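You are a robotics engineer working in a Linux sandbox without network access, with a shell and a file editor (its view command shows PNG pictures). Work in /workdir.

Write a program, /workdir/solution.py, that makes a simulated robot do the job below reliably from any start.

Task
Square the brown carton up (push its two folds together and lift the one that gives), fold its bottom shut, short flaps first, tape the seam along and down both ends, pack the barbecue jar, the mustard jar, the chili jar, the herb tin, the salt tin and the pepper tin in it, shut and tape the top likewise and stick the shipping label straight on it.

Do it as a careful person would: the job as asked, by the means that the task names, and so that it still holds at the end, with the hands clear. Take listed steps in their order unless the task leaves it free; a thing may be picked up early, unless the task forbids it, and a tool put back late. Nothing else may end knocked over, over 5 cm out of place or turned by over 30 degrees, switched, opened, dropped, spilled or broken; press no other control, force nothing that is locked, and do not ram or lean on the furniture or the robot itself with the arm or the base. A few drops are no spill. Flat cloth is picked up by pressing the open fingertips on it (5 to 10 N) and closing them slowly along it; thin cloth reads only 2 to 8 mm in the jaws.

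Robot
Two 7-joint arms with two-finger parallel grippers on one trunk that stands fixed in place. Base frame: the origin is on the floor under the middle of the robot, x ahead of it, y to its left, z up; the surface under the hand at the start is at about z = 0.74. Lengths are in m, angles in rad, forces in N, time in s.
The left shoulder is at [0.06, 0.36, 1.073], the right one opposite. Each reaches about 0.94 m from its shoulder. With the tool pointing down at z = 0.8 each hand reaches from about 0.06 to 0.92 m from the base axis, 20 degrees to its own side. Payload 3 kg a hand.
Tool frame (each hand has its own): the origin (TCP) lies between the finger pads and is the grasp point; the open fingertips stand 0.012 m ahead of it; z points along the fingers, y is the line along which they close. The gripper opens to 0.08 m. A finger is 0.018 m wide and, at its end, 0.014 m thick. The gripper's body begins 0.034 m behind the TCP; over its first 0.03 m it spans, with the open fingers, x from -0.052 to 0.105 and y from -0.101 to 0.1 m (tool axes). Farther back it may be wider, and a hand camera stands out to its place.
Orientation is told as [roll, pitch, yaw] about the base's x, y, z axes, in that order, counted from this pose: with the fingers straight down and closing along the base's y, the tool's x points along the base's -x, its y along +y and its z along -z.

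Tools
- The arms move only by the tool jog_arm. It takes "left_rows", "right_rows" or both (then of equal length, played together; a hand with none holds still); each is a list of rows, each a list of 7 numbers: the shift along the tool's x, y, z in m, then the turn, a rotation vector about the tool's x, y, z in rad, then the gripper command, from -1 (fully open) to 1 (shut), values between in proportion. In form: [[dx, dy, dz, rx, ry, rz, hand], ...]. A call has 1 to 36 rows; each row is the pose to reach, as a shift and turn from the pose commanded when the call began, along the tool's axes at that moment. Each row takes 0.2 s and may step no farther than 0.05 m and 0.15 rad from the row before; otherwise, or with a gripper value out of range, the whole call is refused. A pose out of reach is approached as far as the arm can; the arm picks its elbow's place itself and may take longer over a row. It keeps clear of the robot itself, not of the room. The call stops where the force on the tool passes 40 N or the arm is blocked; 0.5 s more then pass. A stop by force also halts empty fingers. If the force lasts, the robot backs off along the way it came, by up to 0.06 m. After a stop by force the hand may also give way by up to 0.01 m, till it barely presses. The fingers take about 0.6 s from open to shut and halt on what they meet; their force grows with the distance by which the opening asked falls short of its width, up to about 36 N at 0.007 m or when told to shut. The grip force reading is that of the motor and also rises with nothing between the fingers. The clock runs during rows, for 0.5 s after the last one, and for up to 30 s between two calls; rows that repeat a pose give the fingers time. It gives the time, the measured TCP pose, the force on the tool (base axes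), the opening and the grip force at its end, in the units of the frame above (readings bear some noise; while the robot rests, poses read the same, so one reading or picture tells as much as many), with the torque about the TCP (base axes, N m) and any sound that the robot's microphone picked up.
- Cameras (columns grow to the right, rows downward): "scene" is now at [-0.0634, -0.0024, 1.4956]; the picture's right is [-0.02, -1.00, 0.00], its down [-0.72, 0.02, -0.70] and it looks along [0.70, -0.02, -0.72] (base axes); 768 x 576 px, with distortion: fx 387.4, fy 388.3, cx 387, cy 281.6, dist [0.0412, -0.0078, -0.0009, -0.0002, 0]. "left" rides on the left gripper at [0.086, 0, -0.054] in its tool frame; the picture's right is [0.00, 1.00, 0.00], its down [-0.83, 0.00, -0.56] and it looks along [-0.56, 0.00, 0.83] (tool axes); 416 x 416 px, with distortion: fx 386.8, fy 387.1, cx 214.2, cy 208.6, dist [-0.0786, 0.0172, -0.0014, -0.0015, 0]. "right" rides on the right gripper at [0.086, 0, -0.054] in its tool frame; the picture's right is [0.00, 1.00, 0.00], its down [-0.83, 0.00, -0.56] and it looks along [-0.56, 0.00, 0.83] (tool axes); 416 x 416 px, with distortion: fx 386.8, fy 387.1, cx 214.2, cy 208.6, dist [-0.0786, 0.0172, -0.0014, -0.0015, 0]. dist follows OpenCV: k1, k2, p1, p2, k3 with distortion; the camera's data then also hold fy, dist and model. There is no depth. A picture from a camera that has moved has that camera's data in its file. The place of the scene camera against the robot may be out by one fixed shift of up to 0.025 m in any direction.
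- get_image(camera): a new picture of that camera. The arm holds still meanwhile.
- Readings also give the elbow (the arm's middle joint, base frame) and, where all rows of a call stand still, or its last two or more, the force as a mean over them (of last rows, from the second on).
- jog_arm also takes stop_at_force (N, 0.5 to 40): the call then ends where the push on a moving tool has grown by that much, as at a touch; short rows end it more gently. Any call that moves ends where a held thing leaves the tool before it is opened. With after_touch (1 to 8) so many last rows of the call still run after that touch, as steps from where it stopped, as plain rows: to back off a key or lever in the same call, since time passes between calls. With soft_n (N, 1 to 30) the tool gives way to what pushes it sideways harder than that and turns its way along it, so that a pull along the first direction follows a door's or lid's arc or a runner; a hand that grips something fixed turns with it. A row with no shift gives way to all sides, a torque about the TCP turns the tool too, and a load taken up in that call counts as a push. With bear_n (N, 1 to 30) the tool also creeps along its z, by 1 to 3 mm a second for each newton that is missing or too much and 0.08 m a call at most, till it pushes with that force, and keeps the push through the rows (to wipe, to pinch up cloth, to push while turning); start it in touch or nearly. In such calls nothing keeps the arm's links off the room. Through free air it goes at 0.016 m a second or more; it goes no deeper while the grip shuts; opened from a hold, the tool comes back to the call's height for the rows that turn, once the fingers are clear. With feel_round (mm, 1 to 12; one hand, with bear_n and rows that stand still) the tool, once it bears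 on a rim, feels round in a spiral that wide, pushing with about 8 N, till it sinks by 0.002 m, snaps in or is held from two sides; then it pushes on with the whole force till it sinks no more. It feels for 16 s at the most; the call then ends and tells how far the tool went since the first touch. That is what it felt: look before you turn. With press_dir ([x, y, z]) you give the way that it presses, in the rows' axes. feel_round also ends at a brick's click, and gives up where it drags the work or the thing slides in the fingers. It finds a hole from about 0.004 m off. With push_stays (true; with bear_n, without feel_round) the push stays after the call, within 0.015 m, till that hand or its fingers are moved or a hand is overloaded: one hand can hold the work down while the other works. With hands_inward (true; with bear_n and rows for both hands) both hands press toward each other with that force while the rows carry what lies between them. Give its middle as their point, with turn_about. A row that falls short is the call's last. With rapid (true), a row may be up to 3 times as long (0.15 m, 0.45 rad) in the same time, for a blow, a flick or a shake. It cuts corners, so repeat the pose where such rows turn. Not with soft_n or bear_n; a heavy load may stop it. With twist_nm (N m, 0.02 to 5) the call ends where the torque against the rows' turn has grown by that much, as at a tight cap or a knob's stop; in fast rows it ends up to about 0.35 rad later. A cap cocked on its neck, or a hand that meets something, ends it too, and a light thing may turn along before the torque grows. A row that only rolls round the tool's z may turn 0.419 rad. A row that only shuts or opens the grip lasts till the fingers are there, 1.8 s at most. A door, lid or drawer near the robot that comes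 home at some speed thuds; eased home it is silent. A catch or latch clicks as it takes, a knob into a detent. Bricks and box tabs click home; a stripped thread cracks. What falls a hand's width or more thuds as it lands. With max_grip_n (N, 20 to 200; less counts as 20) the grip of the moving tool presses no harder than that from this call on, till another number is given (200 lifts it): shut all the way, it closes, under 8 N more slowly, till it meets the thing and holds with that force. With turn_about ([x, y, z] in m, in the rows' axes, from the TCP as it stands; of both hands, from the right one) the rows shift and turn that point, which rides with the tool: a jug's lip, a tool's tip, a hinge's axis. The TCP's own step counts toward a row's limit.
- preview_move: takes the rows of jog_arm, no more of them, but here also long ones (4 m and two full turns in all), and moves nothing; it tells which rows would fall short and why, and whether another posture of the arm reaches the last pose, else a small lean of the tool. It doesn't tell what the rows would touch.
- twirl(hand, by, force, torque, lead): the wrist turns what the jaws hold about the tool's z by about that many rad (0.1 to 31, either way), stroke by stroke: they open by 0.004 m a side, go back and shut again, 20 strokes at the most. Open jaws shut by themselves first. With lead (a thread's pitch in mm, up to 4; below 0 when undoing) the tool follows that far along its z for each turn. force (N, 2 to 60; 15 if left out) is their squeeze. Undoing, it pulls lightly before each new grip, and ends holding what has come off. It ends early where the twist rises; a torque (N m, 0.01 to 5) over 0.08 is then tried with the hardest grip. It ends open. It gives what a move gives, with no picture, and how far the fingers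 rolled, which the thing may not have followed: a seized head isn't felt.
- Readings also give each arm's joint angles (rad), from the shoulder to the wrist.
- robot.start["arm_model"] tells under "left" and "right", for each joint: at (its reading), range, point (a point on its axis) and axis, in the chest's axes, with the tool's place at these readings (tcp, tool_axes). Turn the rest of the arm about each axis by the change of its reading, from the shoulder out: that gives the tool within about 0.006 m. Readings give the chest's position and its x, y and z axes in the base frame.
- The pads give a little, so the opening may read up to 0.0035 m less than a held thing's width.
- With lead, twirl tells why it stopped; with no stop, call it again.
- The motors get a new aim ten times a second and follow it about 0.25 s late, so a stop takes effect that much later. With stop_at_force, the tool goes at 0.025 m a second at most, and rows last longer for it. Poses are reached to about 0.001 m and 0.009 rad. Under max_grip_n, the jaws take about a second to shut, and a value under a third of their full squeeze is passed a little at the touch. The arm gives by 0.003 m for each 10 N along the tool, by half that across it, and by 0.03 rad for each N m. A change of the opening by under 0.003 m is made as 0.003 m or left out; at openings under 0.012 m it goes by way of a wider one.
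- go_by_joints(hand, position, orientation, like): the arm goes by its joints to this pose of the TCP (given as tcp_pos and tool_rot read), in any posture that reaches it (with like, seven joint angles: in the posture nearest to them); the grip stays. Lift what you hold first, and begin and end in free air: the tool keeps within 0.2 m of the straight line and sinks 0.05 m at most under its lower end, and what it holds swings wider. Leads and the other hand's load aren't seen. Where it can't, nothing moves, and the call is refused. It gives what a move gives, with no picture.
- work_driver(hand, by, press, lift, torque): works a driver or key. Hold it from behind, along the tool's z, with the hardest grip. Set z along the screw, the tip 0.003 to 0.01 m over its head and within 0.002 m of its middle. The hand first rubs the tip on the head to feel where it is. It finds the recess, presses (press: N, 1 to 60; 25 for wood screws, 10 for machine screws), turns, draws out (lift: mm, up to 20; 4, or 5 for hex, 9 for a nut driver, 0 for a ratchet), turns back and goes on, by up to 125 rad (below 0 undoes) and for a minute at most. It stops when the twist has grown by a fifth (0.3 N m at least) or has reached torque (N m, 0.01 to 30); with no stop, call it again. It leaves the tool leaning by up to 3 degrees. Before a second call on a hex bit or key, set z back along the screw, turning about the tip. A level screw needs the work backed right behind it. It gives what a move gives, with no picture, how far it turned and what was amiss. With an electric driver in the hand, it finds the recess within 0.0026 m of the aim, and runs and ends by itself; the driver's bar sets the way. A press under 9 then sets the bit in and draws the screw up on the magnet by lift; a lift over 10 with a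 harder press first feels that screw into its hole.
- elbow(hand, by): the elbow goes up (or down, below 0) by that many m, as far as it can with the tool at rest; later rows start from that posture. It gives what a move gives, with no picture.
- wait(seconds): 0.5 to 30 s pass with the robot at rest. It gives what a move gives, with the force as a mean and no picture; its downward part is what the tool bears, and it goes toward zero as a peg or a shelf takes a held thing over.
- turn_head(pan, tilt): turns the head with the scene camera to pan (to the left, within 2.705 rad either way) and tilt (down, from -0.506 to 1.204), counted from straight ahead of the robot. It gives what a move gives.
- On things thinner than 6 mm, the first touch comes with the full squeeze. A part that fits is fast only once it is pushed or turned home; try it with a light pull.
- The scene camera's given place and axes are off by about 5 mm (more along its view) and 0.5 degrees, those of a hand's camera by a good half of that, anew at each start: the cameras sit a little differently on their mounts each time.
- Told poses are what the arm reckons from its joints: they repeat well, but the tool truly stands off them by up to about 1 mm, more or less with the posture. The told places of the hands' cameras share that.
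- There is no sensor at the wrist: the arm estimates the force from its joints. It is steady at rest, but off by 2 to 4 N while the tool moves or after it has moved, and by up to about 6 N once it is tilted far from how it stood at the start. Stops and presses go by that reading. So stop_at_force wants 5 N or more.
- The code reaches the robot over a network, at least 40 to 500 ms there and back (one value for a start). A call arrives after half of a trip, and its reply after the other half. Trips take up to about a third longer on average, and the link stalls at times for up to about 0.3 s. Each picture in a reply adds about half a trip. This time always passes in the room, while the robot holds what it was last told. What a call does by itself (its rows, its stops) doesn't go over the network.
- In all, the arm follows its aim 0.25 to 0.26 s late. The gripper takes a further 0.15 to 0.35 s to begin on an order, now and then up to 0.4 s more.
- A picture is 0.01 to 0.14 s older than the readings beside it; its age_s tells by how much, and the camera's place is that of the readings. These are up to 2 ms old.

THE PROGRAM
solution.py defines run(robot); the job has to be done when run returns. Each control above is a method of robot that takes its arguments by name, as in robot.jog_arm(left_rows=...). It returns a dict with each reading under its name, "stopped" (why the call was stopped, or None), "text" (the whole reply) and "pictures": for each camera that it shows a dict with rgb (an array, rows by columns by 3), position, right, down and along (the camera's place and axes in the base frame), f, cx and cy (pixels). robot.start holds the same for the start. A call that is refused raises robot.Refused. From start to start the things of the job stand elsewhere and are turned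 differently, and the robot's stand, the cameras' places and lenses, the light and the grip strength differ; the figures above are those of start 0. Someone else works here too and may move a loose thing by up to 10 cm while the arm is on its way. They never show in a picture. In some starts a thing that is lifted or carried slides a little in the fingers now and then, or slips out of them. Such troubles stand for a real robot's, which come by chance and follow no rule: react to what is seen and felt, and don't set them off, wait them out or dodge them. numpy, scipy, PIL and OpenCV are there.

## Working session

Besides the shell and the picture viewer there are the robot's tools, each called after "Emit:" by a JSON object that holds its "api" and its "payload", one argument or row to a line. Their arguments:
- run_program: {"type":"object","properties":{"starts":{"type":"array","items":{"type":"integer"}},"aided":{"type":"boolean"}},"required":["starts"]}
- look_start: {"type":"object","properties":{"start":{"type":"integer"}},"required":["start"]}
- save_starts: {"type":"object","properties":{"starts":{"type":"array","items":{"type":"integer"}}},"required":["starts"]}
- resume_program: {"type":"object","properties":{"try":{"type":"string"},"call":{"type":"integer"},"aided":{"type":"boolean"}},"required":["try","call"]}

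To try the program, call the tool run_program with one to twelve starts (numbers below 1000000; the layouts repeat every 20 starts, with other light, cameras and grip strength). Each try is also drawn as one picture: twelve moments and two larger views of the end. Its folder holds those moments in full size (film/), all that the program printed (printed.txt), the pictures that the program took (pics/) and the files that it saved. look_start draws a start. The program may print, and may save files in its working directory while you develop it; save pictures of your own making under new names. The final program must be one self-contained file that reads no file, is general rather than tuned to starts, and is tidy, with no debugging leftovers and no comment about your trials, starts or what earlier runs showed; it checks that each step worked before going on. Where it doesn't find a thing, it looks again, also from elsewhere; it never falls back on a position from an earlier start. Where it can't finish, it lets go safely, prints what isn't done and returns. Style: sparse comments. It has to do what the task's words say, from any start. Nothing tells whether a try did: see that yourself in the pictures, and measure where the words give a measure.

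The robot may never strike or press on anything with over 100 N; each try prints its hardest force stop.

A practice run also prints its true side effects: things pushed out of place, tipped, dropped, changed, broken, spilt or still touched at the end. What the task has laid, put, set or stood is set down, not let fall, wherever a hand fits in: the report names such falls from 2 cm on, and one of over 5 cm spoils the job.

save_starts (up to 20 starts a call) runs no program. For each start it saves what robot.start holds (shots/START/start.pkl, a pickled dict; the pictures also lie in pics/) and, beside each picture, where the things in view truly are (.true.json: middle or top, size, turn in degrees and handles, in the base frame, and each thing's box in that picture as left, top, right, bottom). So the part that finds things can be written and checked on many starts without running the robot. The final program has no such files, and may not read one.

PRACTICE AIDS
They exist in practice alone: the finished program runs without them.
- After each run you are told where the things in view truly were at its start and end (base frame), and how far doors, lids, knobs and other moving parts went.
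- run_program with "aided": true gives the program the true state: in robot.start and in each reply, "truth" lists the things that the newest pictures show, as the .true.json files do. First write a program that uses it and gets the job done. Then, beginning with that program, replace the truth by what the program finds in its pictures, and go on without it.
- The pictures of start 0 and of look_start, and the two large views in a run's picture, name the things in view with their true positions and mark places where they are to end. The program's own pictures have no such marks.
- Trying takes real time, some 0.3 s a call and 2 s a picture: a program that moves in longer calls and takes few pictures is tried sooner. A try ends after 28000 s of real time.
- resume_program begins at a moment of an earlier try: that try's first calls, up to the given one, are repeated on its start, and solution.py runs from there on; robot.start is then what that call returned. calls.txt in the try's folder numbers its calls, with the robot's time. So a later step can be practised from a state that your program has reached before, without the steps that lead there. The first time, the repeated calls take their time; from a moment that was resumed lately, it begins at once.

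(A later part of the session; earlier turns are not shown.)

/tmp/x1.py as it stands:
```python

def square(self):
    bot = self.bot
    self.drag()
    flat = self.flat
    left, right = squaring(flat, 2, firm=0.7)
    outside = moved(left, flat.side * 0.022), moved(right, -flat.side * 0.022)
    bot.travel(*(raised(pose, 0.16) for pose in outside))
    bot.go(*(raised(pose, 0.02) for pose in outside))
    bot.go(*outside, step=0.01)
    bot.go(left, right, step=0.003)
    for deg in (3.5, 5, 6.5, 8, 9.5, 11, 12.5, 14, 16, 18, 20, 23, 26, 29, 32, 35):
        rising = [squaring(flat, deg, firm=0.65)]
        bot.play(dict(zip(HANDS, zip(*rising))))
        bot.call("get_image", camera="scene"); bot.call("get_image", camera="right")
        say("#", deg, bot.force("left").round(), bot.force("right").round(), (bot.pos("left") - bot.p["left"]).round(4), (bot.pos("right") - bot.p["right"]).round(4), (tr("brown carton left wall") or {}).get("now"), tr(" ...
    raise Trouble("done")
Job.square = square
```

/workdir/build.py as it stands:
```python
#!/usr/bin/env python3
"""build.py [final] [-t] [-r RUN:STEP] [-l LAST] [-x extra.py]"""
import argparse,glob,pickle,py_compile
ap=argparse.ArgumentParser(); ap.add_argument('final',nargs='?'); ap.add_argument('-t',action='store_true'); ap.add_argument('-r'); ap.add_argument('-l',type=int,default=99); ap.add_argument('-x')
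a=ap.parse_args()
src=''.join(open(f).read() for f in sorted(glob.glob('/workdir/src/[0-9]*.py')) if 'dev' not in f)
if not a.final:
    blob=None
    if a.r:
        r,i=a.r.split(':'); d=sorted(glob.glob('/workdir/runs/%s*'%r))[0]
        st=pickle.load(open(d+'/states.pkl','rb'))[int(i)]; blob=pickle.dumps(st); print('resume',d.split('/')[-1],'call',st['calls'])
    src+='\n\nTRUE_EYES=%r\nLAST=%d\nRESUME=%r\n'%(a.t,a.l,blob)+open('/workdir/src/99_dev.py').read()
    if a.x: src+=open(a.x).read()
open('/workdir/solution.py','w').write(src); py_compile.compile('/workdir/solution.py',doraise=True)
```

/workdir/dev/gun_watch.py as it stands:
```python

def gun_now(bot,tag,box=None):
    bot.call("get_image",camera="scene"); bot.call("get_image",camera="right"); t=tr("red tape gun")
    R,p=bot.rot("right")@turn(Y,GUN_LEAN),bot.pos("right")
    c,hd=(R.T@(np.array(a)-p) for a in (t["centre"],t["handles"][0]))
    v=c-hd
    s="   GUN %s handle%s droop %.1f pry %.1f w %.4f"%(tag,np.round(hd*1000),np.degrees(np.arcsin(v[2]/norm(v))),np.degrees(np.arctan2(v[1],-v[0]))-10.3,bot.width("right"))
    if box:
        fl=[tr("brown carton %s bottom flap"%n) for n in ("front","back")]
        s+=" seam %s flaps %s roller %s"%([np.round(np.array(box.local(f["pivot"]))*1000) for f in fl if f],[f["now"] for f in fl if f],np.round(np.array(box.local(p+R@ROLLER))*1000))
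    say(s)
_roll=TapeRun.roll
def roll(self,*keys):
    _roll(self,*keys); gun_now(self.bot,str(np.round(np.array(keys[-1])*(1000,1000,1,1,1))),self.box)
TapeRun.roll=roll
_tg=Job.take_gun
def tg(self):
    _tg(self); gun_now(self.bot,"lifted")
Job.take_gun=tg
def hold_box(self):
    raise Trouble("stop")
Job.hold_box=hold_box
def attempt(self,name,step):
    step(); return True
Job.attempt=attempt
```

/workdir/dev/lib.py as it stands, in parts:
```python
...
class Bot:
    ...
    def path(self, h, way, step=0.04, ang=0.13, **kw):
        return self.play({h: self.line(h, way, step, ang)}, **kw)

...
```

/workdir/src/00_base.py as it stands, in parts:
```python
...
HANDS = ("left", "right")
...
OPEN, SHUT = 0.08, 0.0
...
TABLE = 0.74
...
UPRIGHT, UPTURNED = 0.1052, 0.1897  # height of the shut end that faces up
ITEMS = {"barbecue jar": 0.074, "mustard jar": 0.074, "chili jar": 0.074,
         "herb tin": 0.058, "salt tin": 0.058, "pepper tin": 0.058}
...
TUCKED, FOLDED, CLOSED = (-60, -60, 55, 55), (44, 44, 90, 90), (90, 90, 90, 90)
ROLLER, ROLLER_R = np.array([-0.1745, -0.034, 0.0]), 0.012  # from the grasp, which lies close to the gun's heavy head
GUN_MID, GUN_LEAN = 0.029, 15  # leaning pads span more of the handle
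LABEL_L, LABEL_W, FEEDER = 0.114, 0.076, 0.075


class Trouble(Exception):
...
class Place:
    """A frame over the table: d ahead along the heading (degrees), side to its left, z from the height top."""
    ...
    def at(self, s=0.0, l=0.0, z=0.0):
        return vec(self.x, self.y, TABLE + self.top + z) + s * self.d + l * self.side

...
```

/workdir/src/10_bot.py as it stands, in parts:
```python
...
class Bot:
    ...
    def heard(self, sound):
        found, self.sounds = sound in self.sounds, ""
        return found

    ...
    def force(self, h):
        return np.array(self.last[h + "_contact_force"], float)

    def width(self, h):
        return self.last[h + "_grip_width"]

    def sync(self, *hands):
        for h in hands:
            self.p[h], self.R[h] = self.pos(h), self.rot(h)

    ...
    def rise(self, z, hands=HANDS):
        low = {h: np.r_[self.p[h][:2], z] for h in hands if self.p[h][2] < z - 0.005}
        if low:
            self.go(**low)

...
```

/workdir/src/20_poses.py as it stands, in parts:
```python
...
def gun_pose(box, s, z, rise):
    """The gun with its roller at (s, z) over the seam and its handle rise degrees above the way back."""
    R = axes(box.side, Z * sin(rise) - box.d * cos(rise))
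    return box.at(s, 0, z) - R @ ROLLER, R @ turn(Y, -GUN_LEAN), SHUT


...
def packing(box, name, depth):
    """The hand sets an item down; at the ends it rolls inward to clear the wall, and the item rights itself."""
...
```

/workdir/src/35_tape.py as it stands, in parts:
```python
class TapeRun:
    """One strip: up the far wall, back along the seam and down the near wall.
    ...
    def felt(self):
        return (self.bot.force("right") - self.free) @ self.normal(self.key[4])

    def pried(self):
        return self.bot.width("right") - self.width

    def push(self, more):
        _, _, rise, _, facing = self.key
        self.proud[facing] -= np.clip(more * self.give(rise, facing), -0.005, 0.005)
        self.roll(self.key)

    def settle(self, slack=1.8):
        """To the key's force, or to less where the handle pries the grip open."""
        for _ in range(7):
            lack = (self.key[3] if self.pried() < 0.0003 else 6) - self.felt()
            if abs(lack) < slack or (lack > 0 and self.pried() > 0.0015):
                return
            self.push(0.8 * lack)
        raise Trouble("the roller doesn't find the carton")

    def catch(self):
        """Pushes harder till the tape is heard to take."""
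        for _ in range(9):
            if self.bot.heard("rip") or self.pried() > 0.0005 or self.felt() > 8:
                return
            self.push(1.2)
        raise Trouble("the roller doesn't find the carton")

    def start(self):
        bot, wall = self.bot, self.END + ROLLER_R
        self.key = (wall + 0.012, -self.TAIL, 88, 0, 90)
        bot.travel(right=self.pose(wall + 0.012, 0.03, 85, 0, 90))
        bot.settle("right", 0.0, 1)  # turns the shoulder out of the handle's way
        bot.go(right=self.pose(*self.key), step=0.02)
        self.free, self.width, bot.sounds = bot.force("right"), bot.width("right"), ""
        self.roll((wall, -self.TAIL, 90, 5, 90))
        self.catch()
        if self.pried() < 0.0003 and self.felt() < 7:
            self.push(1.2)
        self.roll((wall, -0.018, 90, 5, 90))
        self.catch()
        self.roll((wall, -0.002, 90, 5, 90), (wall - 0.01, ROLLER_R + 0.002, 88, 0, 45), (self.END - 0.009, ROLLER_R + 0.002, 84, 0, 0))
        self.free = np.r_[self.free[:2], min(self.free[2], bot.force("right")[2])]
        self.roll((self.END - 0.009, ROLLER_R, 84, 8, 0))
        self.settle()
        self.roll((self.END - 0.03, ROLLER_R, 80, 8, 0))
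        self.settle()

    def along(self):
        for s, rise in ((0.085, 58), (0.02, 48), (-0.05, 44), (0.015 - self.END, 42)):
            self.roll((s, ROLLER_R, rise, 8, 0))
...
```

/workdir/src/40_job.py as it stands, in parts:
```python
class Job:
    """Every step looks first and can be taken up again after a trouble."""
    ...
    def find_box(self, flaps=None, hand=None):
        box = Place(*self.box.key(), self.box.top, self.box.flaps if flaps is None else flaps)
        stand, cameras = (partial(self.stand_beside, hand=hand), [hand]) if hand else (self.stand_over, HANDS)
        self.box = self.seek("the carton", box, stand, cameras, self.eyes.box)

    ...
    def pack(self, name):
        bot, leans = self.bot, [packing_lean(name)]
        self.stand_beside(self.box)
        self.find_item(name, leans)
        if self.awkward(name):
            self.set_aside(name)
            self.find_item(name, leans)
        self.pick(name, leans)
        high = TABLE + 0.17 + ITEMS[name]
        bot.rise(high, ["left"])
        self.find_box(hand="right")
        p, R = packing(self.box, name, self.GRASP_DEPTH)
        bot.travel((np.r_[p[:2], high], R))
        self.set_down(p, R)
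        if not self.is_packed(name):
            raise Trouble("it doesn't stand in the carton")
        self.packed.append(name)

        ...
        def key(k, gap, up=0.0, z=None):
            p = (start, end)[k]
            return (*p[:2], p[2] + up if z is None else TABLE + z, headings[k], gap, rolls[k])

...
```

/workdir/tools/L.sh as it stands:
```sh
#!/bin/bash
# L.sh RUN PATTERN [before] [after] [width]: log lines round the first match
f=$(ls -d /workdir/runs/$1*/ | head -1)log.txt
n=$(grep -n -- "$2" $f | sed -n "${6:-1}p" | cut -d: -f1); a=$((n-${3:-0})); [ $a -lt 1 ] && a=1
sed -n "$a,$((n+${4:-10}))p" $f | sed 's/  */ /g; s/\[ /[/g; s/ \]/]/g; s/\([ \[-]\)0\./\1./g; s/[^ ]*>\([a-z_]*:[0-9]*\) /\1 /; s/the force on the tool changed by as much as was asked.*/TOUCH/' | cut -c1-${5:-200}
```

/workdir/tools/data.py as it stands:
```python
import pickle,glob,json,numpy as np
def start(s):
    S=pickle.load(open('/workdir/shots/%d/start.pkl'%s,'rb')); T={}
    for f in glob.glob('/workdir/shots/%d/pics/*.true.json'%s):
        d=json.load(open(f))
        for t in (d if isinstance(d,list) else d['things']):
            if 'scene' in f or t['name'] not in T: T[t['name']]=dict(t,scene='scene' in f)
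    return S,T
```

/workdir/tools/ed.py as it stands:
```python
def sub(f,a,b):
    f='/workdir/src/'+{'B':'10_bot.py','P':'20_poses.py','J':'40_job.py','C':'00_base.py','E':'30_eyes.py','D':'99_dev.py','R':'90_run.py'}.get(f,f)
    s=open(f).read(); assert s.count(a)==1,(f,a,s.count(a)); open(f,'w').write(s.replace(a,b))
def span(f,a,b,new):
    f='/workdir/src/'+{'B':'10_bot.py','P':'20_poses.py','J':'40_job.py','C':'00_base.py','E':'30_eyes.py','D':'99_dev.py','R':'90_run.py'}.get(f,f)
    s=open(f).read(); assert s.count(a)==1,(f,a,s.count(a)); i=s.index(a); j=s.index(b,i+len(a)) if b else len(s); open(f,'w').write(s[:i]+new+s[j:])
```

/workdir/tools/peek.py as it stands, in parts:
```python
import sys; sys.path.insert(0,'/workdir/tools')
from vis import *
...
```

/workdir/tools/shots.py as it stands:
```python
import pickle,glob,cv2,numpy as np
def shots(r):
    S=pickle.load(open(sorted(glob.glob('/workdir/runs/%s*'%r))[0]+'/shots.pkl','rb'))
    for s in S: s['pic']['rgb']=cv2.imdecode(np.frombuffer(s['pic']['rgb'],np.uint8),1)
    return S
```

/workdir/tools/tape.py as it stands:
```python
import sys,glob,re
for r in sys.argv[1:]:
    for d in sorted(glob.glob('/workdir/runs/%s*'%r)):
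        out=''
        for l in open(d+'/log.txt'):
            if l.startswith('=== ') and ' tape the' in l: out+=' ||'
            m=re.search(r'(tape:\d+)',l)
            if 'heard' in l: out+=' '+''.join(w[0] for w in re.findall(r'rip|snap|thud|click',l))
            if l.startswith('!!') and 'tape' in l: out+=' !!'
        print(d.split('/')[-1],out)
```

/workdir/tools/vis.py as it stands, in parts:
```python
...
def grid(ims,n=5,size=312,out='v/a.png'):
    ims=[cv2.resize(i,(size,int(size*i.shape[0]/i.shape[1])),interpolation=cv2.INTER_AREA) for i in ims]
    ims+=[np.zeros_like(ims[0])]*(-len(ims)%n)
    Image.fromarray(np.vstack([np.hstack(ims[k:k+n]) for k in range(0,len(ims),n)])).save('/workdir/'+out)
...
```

```bash
cd /workdir && cat dev/gun_watch.py > dev/x1.py && cat >> dev/x1.py <<'E'
def tape(self):
    bot=self.bot; bot.last=bot.robot.start; bot.sync(*HANDS); bot.w["right"]=SHUT
    box=self.box=Place(.513,-.05,32.942,UPTURNED,CLOSED)
    gun_now(bot,"at wall",box)
    strip=TapeRun(bot,box); wall=strip.END+ROLLER_R
    strip.key=(wall+0.012,-strip.TAIL,88,0,90); strip.free,strip.width=bot.force("right"),bot.width("right")
    strip.roll((wall,-strip.TAIL,90,5,90))
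    for k in range(6):
        strip.push(1.2)
Job.tape=tape
E
./build.py -r 070_start13:6 -l 6 -x dev/x1.py
```

```text
resume 070_start13 call 205
```

Emit:
{"api": "resume_program", "payload": {
  "try": "070_start13",
  "call": 239,
  "aided": true
}}

```text
start 13: the program ran to its end; ended at 432 s after 23 calls; force stops 0; side effects: mo carton back bottom is still touched; mo carton front bottom is still touched; mo gun is still touched; picture: runs/071_start13/film.png
truly, at the start (base frame, m): brown carton middle [0.535, 0.035, 0.742], turned -90.0 degrees; barbecue jar middle [0.431, 0.277, 0.777], turned -120.0 degrees; brown carton inside top [0.49, 0.035, 0.828], turned -90.0 degrees; mustard jar middle [0.53, 0.225, 0.777], turned -69.0 degrees; chili jar middle [0.545, 0.374, 0.777], turned -21.0 degrees; herb tin middle [0.649, 0.406, 0.769], turned 134.0 degrees; salt tin middle [0.711, 0.189, 0.769], turned -16.0 degrees; pepper tin middle [0.705, 0.038, 0.769], turned -180.0 degrees; shipping label middle [0.61, -0.51, 0.815], turned -90.0 degrees; brown carton back wall middle [0.535, -0.135, 0.752], turned to 178.0 degrees (shut 90.0, open 0.0); brown carton back top flap middle [0.629, -0.135, 0.752], turned to 0.0 degrees (shut 90.0, open 0.0); brown carton back bottom flap middle [0.441, -0.135, 0.752], turned to 0.0 degrees (shut 90.0, open 0.0); red tape gun middle [0.534, -0.361, 0.769], turned 10.0 degrees; brown carton front top flap middle [0.629, 0.035, 0.742], turned to 0.0 degrees (shut 90.0, open 0.0); brown carton left wall middle [0.535, 0.07, 0.749], turned to 2.0 degrees (shut 90.0, open 0.0); brown carton front bottom flap middle [0.441, 0.035, 0.742], turned to 0.0 degrees (shut 90.0, open 0.0)
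truly, at the end (base frame, m): brown carton middle [0.471, 0.023, 0.876], turned -147.0 degrees; barbecue jar middle [0.434, 0.304, 0.777], turned -116.0 degrees; mustard jar middle [0.625, 0.303, 0.777], turned -69.0 degrees; chili jar middle [0.545, 0.374, 0.777], turned -21.0 degrees; herb tin middle [0.649, 0.406, 0.769], turned 134.0 degrees; salt tin middle [0.725, 0.184, 0.769], turned -17.0 degrees; pepper tin middle [0.786, 0.264, 0.769], turned 180.0 degrees; shipping label middle [0.61, -0.51, 0.815], turned -90.0 degrees; brown carton right bottom flap middle [0.451, -0.096, 0.923], turned to 90.0 degrees (shut 90.0, open 0.0); red tape gun middle [0.654, 0.047, 1.025], turned 59.0 degrees; brown carton back bottom flap middle [0.537, -0.09, 0.927], turned to 90.2 degrees (shut 90.0, open 0.0); brown carton right wall middle [0.414, -0.118, 0.876], turned to 87.8 degrees (shut 90.0, open 0.0); brown carton front bottom flap middle [0.495, -0.014, 0.927], turned to 90.3 degrees (shut 90.0, open 0.0); brown carton left bottom flap middle [0.581, -0.008, 0.923], turned to 90.0 degrees (shut 90.0, open 0.0); brown carton right top flap middle [0.414, -0.118, 0.786], turned to 0.0 degrees (shut 90.0, open 0.0); brown carton left wall middle [0.618, 0.014, 0.876], turned to 87.8 degrees (shut 90.0, open 0.0)
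truly, parts that move: brown carton back wall turns from 90 (shut) to 0 (open) degrees: 178 at the start, 47.9 to 178 on the way, 92.2 at the end; brown carton back top flap turns from 90 (shut) to 0 (open) degrees: 0 at the start, -1.1 to 2.3 on the way, 1.4 at the end; brown carton back bottom flap turns from 90 (shut) to 0 (open) degrees: 0 at the start, -109.1 to 90.2 on the way, 90.2 at the end; brown carton front top flap turns from 90 (shut) to 0 (open) degrees: 0 at the start, -0.5 to 2.7 on the way, 0.4 at the end; brown carton left wall turns from 90 (shut) to 0 (open) degrees: 2 at the start, 2 to 132.1 on the way, 87.8 at the end; brown carton front bottom flap turns from 90 (shut) to 0 (open) degrees: 0 at the start, -111 to 90.3 on the way, 90.3 at the end; brown carton left bottom flap turns from 90 (shut) to 0 (open) degrees: 0 at the start, -0.3 to 100.3 on the way, 90 at the end; brown carton left top flap turns from 90 (shut) to 0 (open) degrees: 0 at the start, 0 to 0 on the way, -0 at the end
END tape the bottom
```

```bash
cd /workdir && cut -c1-200 runs/071_start13/log.txt | sed 's/  */ /g; s/[^ ]*>\([a-z_]*:[0-9]*\) /\1 /; s/q\[[^]]*\]//'
```

```text
=== 6 tape the bottom (after call 205)
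 GUN at wall handle[59. 0. -2.] droop 4.1 pry 0.3 w 0.0218 seam [array([ 5., 84.]), array([ -1., -90.])] flaps [90.3, 90.2] roller [148. -1.]
 208 424.5 tape:1732 | r [0.65 0.039 1.058] F[ 4 2 -2] w0.0222 
 GUN [136. -46. 90. 5. 90.] handle[59. -2. -1.] droop 3.6 pry 1.9 w 0.0222 seam [array([ 5., 84.]), array([ -1., -90.])] flaps [90.3, 90.2] roller [132. 1.]
 211 425.6 tape:1734 | r [0.648 0.037 1.058] F[ 6 3 -2] w0.0226 
 GUN [136. -46. 90. 5. 90.] handle[59. -2. -2.] droop 3.8 pry 2.6 w 0.0226 seam [array([ 5., 84.]), array([ -1., -90.])] flaps [90.3, 90.2] roller [131. 0.]
 214 426.7 tape:1734 | r [0.646 0.037 1.059] F[ 7 4 -1] w0.0226 
 GUN [136. -46. 90. 5. 90.] handle[58. -3. -1.] droop 3.4 pry 3.1 w 0.0226 seam [array([ 5., 84.]), array([ -1., -90.])] flaps [90.3, 90.2] roller [128. 1.]
 217 427.8 tape:1734 | r [0.644 0.035 1.058] F[ 7 4 -2] w0.0230 
 GUN [136. -46. 90. 5. 90.] handle[59. -4. -1.] droop 3.5 pry 3.9 w 0.0230 seam [array([ 5., 84.]), array([ -1., -90.])] flaps [90.3, 90.2] roller [126. 1.]
 220 429.0 tape:1734 | r [0.643 0.034 1.058] F[ 8 4 -4] w0.0230 
 GUN [136. -46. 90. 5. 90.] handle[59. -4. -1.] droop 3.5 pry 3.9 w 0.0230 seam [array([ 5., 84.]), array([ -1., -90.])] flaps [90.3, 90.2] roller [124. 1.]
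 223 430.1 tape:1734 | r [0.641 0.033 1.058] F[ 5 4 -3] w0.0234 
 GUN [136. -46. 90. 5. 90.] handle[58. -5. -1.] droop 2.9 pry 5.0 w 0.0234 seam [array([ 4., 84.]), array([ -1., -90.])] flaps [90.3, 90.2] roller [122. 1.]
 226 431.2 tape:1734 | r [0.639 0.032 1.058] F[ 5 5 -3] w0.0238 
 GUN [136. -46. 90. 5. 90.] handle[58. -5. -1.] droop 3.4 pry 5.3 w 0.0238 seam [array([ 4., 84.]), array([ -1., -90.])] flaps [90.3, 90.2] roller [120. 1.]
!! END tape the bottom
```

```bash
cd /workdir
python3 - <<'E'
import sys; sys.path.insert(0,'/workdir/tools')
from ed import *
sub('C','''GUN_MID, GUN_LEAN = 0.029, 15  # leaning pads span more of the handle
''','''GUN_MID, GUN_LEAN = 0.029, 15  # leaning pads span more of the handle
GUN_SAG = 0.0055  # half of what the roller sinks in a weak grip, till the handle meets the camera
''')
sub('P','box.at(s, 0, z) - R @ ROLLER','box.at(s, -GUN_SAG, z) - R @ ROLLER')
span('35_tape.py','    def settle(','    def catch(','''    def settle(self, slack=1.8):
        """To the key's force, or to less where the handle pries the grip open."""
        eased = False
        for _ in range(7):
            lack = (self.key[3] if self.pried() < 0.0003 else 6) - self.felt()
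            if abs(lack) < slack or (lack > 0 and self.pried() > 0.0015):
                return
            if eased and lack > 0:  # friction makes the reading jump when the arm turns back
                return self.push(0.5 * lack)
            self.push(0.8 * lack)
            eased = lack < 0
        raise Trouble("the roller doesn't find the carton")

''')
sub('35_tape.py','''        self.roll((self.END - 0.03, ROLLER_R, 80, 8, 0))
        self.settle()
''','''        self.roll((self.END - 0.03, ROLLER_R, 80, 8, 0))
        self.settle()
        if not bot.heard("rip"):
            raise Trouble("the tape doesn't take")
''')
E
for s in 13 7 2 14 16 17; do tools/L.sh 070_start$s "hold_box" 6 0 250 | grep -c rip; done; tools/L.sh 070_start2 "snap" 8 3 170 2;  tools/L.sh 070_start17 "snap" 5 3 170 2
```

```text
0
3
5
4
4
2
 573 917.4 tape:1464 | r [.276 -.123 .939] F[3 1 -9] w0.0220 q[.2 -.1 -.1 2.9 1.4 1.5 -.9]
 574 918.5 tape:1464 | r [.281 -.12 .934] F[-6 -3 -6] w0.0222 q[.2 -. -.1 2.9 1.4 1.5 -.9] >> heard: rip
 575 919.3 tape:1464 | r [.28 -.121 .933] F[0 -2 -8] w0.0222 q[.2 -. -.1 2.9 1.4 1.5 -.9]
 576 920.1 tape:1464 | r [.28 -.121 .933] F[-2 -2 -7] w0.0222 q[.2 -. -.1 2.9 1.4 1.5 -.9]
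 577 921.3 tape:1464 | r [.281 -.121 .915] F[-4 -2 -7] w0.0222 q[.2 .1 -.1 2.9 1.4 1.5 -.9] >> heard: rip
 578 922.5 tape:1464 | r [.281 -.121 .9] F[-4 -4 -7] w0.0222 q[.2 .1 -.1 2.8 1.4 1.5 -1.] >> heard: rip
 579 923.3 tape:1464 | r [.28 -.121 .9] F[1 -3 -6] w0.0222 q[.2 .1 -.1 2.8 1.4 1.5 -1.]
 580 924.1 tape:1464 | r [.281 -.12 .9] F[-2 -3 -6] w0.0222 q[.2 .1 -.1 2.8 1.4 1.5 -1.]
 581 926.3 tape:1464 | r [.326 -.095 .949] F[-2 -2 -10] w0.0222 q[.3 -. -. 2.7 1.4 1.4 -.4] >> heard: snap, rip, snap, rip, snap
 582 928.1 lift_gun:1393 | r [.339 -.144 1.063] F[2 1 -8] w0.0220 q[.2 -.3 -.1 2.7 1.2 1.6 .]
 583 929.3 tape:1466 | l [.464 .122 .952] F[1 -2 0] w0.0752 q[-1.3 .5 1.6 2.7 -.8 . -.1]
 584 930.1 return_gun:1400 | r [.339 -.179 1.063] F[1 2 -9] w0.0220 q[.1 -.3 -.2 2.7 1.1 1.6 .]
 616 998.8 tape:1463 | r [.394 -.081 1.002] F[2 2 1] w0.0221 q[.3 . -. 2.6 1.4 1.5 -.2]
 617 1001.1 tape:1463 | r [.339 -.114 .998] F[2 1 1] w0.0221 q[.2 -.1 -.1 2.7 1.3 1.5 -.3] >> heard: rip
 618 1003.5 tape:1464 | r [.279 -.149 .943] F[2 1 -3] w0.0218 q[.2 -.1 -.1 2.9 1.3 1.5 -.9]
 619 1004.8 tape:1464 | r [.284 -.145 .937] F[-4 -2 -2] w0.0230 q[.2 -. -.1 2.9 1.3 1.5 -.9] >> heard: rip
 620 1006.0 tape:1464 | r [.285 -.145 .92] F[-4 -2 0] w0.0232 q[.2 .1 -.1 2.9 1.3 1.5 -.9] >> heard: rip
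 621 1007.3 tape:1464 | r [.285 -.145 .903] F[-3 -2 -1] w0.0232 q[.2 .1 -.1 2.8 1.3 1.5 -1.] >> heard: rip, snap, rip
 622 1009.5 tape:1464 | r [.33 -.118 .954] F[-1 -2 -3] w0.0232 q[.2 -. -.1 2.7 1.3 1.5 -.4] >> heard: snap
 623 1011.4 lift_gun:1393 | r [.343 -.17 1.063] F[2 1 -3] w0.0230 q[.1 -.3 -.2 2.7 1.1 1.6 .]
 624 1013.0 tape:1466 | l [.466 .097 .951] F[1 2 -3] w0.0748 q[-1.2 .4 1.5 2.7 -.9 -. .1]
```

```bash
cd /workdir && cat > tools/ends.py <<'E'
"""ends.py RUN: per start the four pictures of the tape's ends (bottom, top) and the last look at the label"""
import sys; sys.path.insert(0,'/workdir/tools')
from vis import *
ims=[]
for r in sys.argv[1:]:
    S=shots(r); t=[s for s in S if s.get('what')=='tails']
    b=[s for s in t if 'bottom' in s['step']][-2:]; u=[s for s in t if 'top' in s['step']][-2:]
    ims+=[s['pic']['rgb'] for s in b+u+S[-1:]]
grid(ims,5,300)
E
python3 tools/ends.py 070_start17 070_start2 070_start16 070_start13
```

```text
(no output)
```

View /workdir/v/a.png

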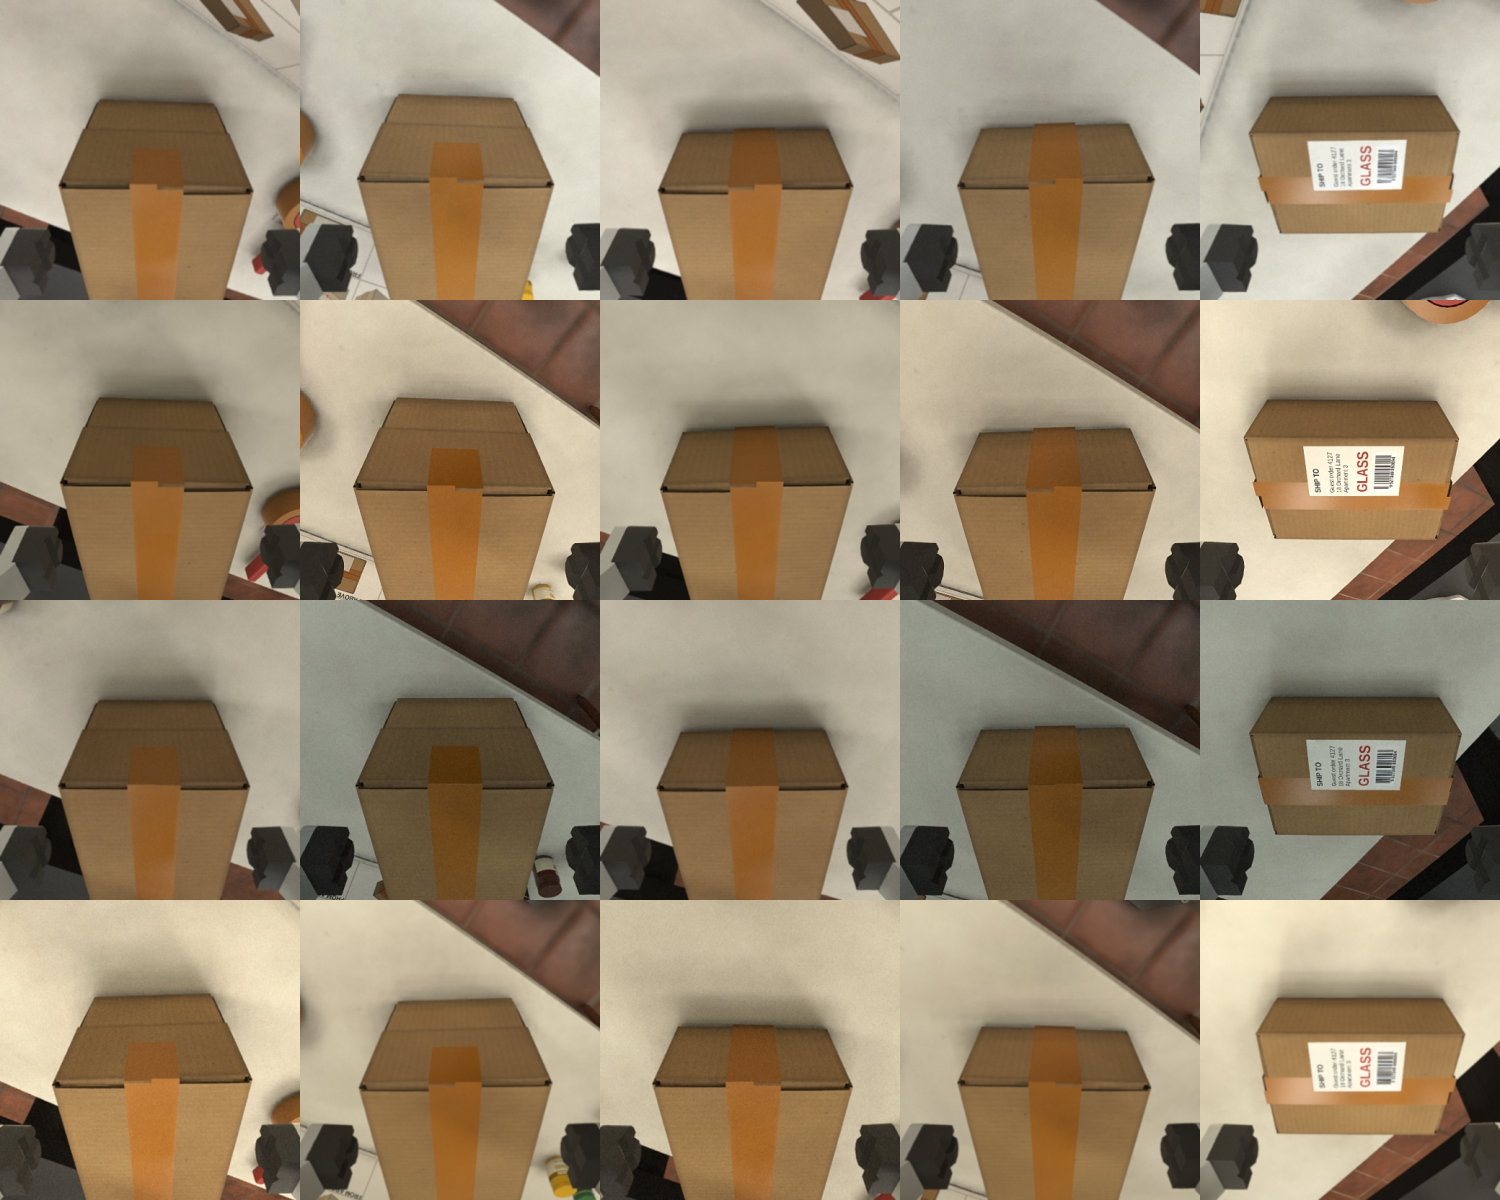

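```bash
cd /workdir && grep -B2 "left the tool" runs/0[5-7]*/log.txt | grep -v '!!\|see ' | sed 's/  */ /g; s/runs\///; s/\/log.txt//; s/[^ ]*>\([a-z_]*:[0-9]*\) /\1 /; s/q\[[^]]*\]//g; s/(left hand).*//; s/(right hand).*//; s/F\[[^]]*\]//g; s/\([ \[-]\)0\./\1./g' | grep -v "^--" | grep "stopped" | cut -c1-130; echo; for r in 070_start17 070_start2 070_start16 070_start7 066_start8 066_start15; do grep -E "^===|see (box|tube)" runs/$r/log.txt | sed -n 1,26p | sed 's/=== \([0-9]*\).*/|\1:/; s/.*bw=\([0-9.]*\).*/\1/; s/.*see.*/90/' | tr '\n' ' '; echo; done
```

```text
053_start0: 414 842.9 return_gun:883 | r [ .522 -.329 .944]  w0.0000  >> heard: thud >> stopped in row 13 
053_start0- raise Trouble("a move fell short (%s)" % (reply["stopped"] or "out of reach"))
053_start0:<run_path>.Trouble: a move fell short (stopped in row 13 
053_start6: 40 62.5 set_aside:640 | l [.597 .208 .899]  w0.0000  >> stopped in row 4 
053_start6: 290 611.5 pack:669 | l [.824 .216 .943]  w0.0060  >> stopped in row 4 
055_start0: 309 589.2 pack:1113 | l [.634 .352 .985]  w0.0408  >> heard: thud >> stopped in row 5 
055_start0: 515 928.1 take_gun:1334 | r [ .522 -.325 .879]  w0.0000  >> stopped in row 4 
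055_start3: 57 86.6 set_aside:1087 | l [.59 .415 .898]  w0.0124  >> stopped in row 4 
065_start11: 30 50.9 set_aside:1126 | l [.346 .263 .899]  w0.0371  >> stopped in row 4 
065_start11: 600 1216.2 take_gun:1374 | r [ .518 -.408 .94 ]  w0.0000  >> stopped in row 6 
065_start13: 232 421.9 take_gun:1374 | r [ .501 -.385 .877]  w0.0000  >> stopped in row 4 
065_start13: 461 779.5 pack:1152 | l [.635 .313 .917]  w0.0012  >> stopped in row 4 
065_start8: 97 164.4 set_aside:1126 | l [.69 .039 .834]  w0.0000  >> stopped in row 4 
066_start17: 578 1024.7 take_gun:1369 | r [ .536 -.305 .976]  w0.0000  >> stopped in row 7 
066_start17: 619 1085.4 take_gun:1369 | r [ .505 -.313 .878]  w0.0000  >> stopped in row 4 
066_start8: 88 148.7 set_aside:1121 | l [ .669 -.009 .9 ]  w0.0396  >> stopped in row 4 
070_start14: 46 57.4 set_aside:1125 | l [.551 .261 .883]  w0.0000  >> stopped in row 5 
070_start14: 401 636.2 pack:1151 | l [.765 .178 .926]  w0.0000  >> stopped in row 4 
070_start17: 485 773.7 pack:1154 | l [.533 .186 .968]  w0.0146  >> heard: thud >> stopped in row 7 

|0: |1: |2: 90 |3: 90 90 |4: 90 90 |5: 90 90 90 92 |6: 92 92.2 92.2 |7: |8: 92.2 92.3 |9: 92.3 92.3 
|0: |1: |2: 90 |3: 90 90 |4: 90 90 |5: 90 90 90 92.1 |6: 92.1 92.2 92.2 |7: |8: 92.2 92.2 |9: 92.2 92.2 
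|0: |1: |2: 90 |3: 90 90 |4: 90 90 |5: 90 90 90 90 |6: 90 90 90 90 90 |7: |8: 90 90 |9: 
|0: |1: |2: 90 |3: 90 90 |4: 90 90 |5: 90 90 90 90 |6: 90 90 90 |7: |8: 90 90 |9: 90 90 
|0: |1: |2: 90 |3: 90 90 |4: 90 90 |5: 90 90 90 90 |6: 90 90 90 |7: |8: 90 90 |9: 90 90 
|0: |1: |2: 90 |3: 90 90 |4: 90 90 |5: 90 90 91.8 92 |6: 92 92.1 92.1 |7: |8: 92.1 92.1 |9: 92.1 92.1 
```

```bash
cd /workdir && python3 - <<'E'
import sys; sys.path.insert(0,'/workdir/tools')
from ed import *
sub('J','''        high = TABLE + 0.17 + ITEMS[name]
        bot.rise(high, ["left"])
        self.find_box(hand="right")
        p, R = packing(self.box, name, self.GRASP_DEPTH)
''','''        self.find_box(hand="right")
        p, R = packing(self.box, name, self.GRASP_DEPTH)
        high = TABLE + 0.17 + ITEMS[name]
        bot.rise(high, ["left"])
''')
E
cat > tools/sum.sh <<'E'
#!/bin/bash
# sum.sh RUN: troubles, bad sightings, tape sounds
for d in /workdir/runs/$1*/; do echo "-- $(basename $d) grip $(grep -m1 -o 'right_finger_force[^,]*' $d/log.txt) BAD $(grep BAD $d/log.txt | grep -v 'err [56] mm' | awk '{print $2}' | sort | uniq -c | tr -s ' \n' ' ') NONE $(grep NONE $d/log.txt | awk '{print $2}' | sort | uniq -c | tr -s ' \n' ' ') reseat $(grep -c 'reseat.*move_box' $d/log.txt)"; done
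python3 /workdir/tools/tape.py $1
E
chmod +x tools/sum.sh; cp -r src old/src_072; ./build.py
```

```text
(no output)
```

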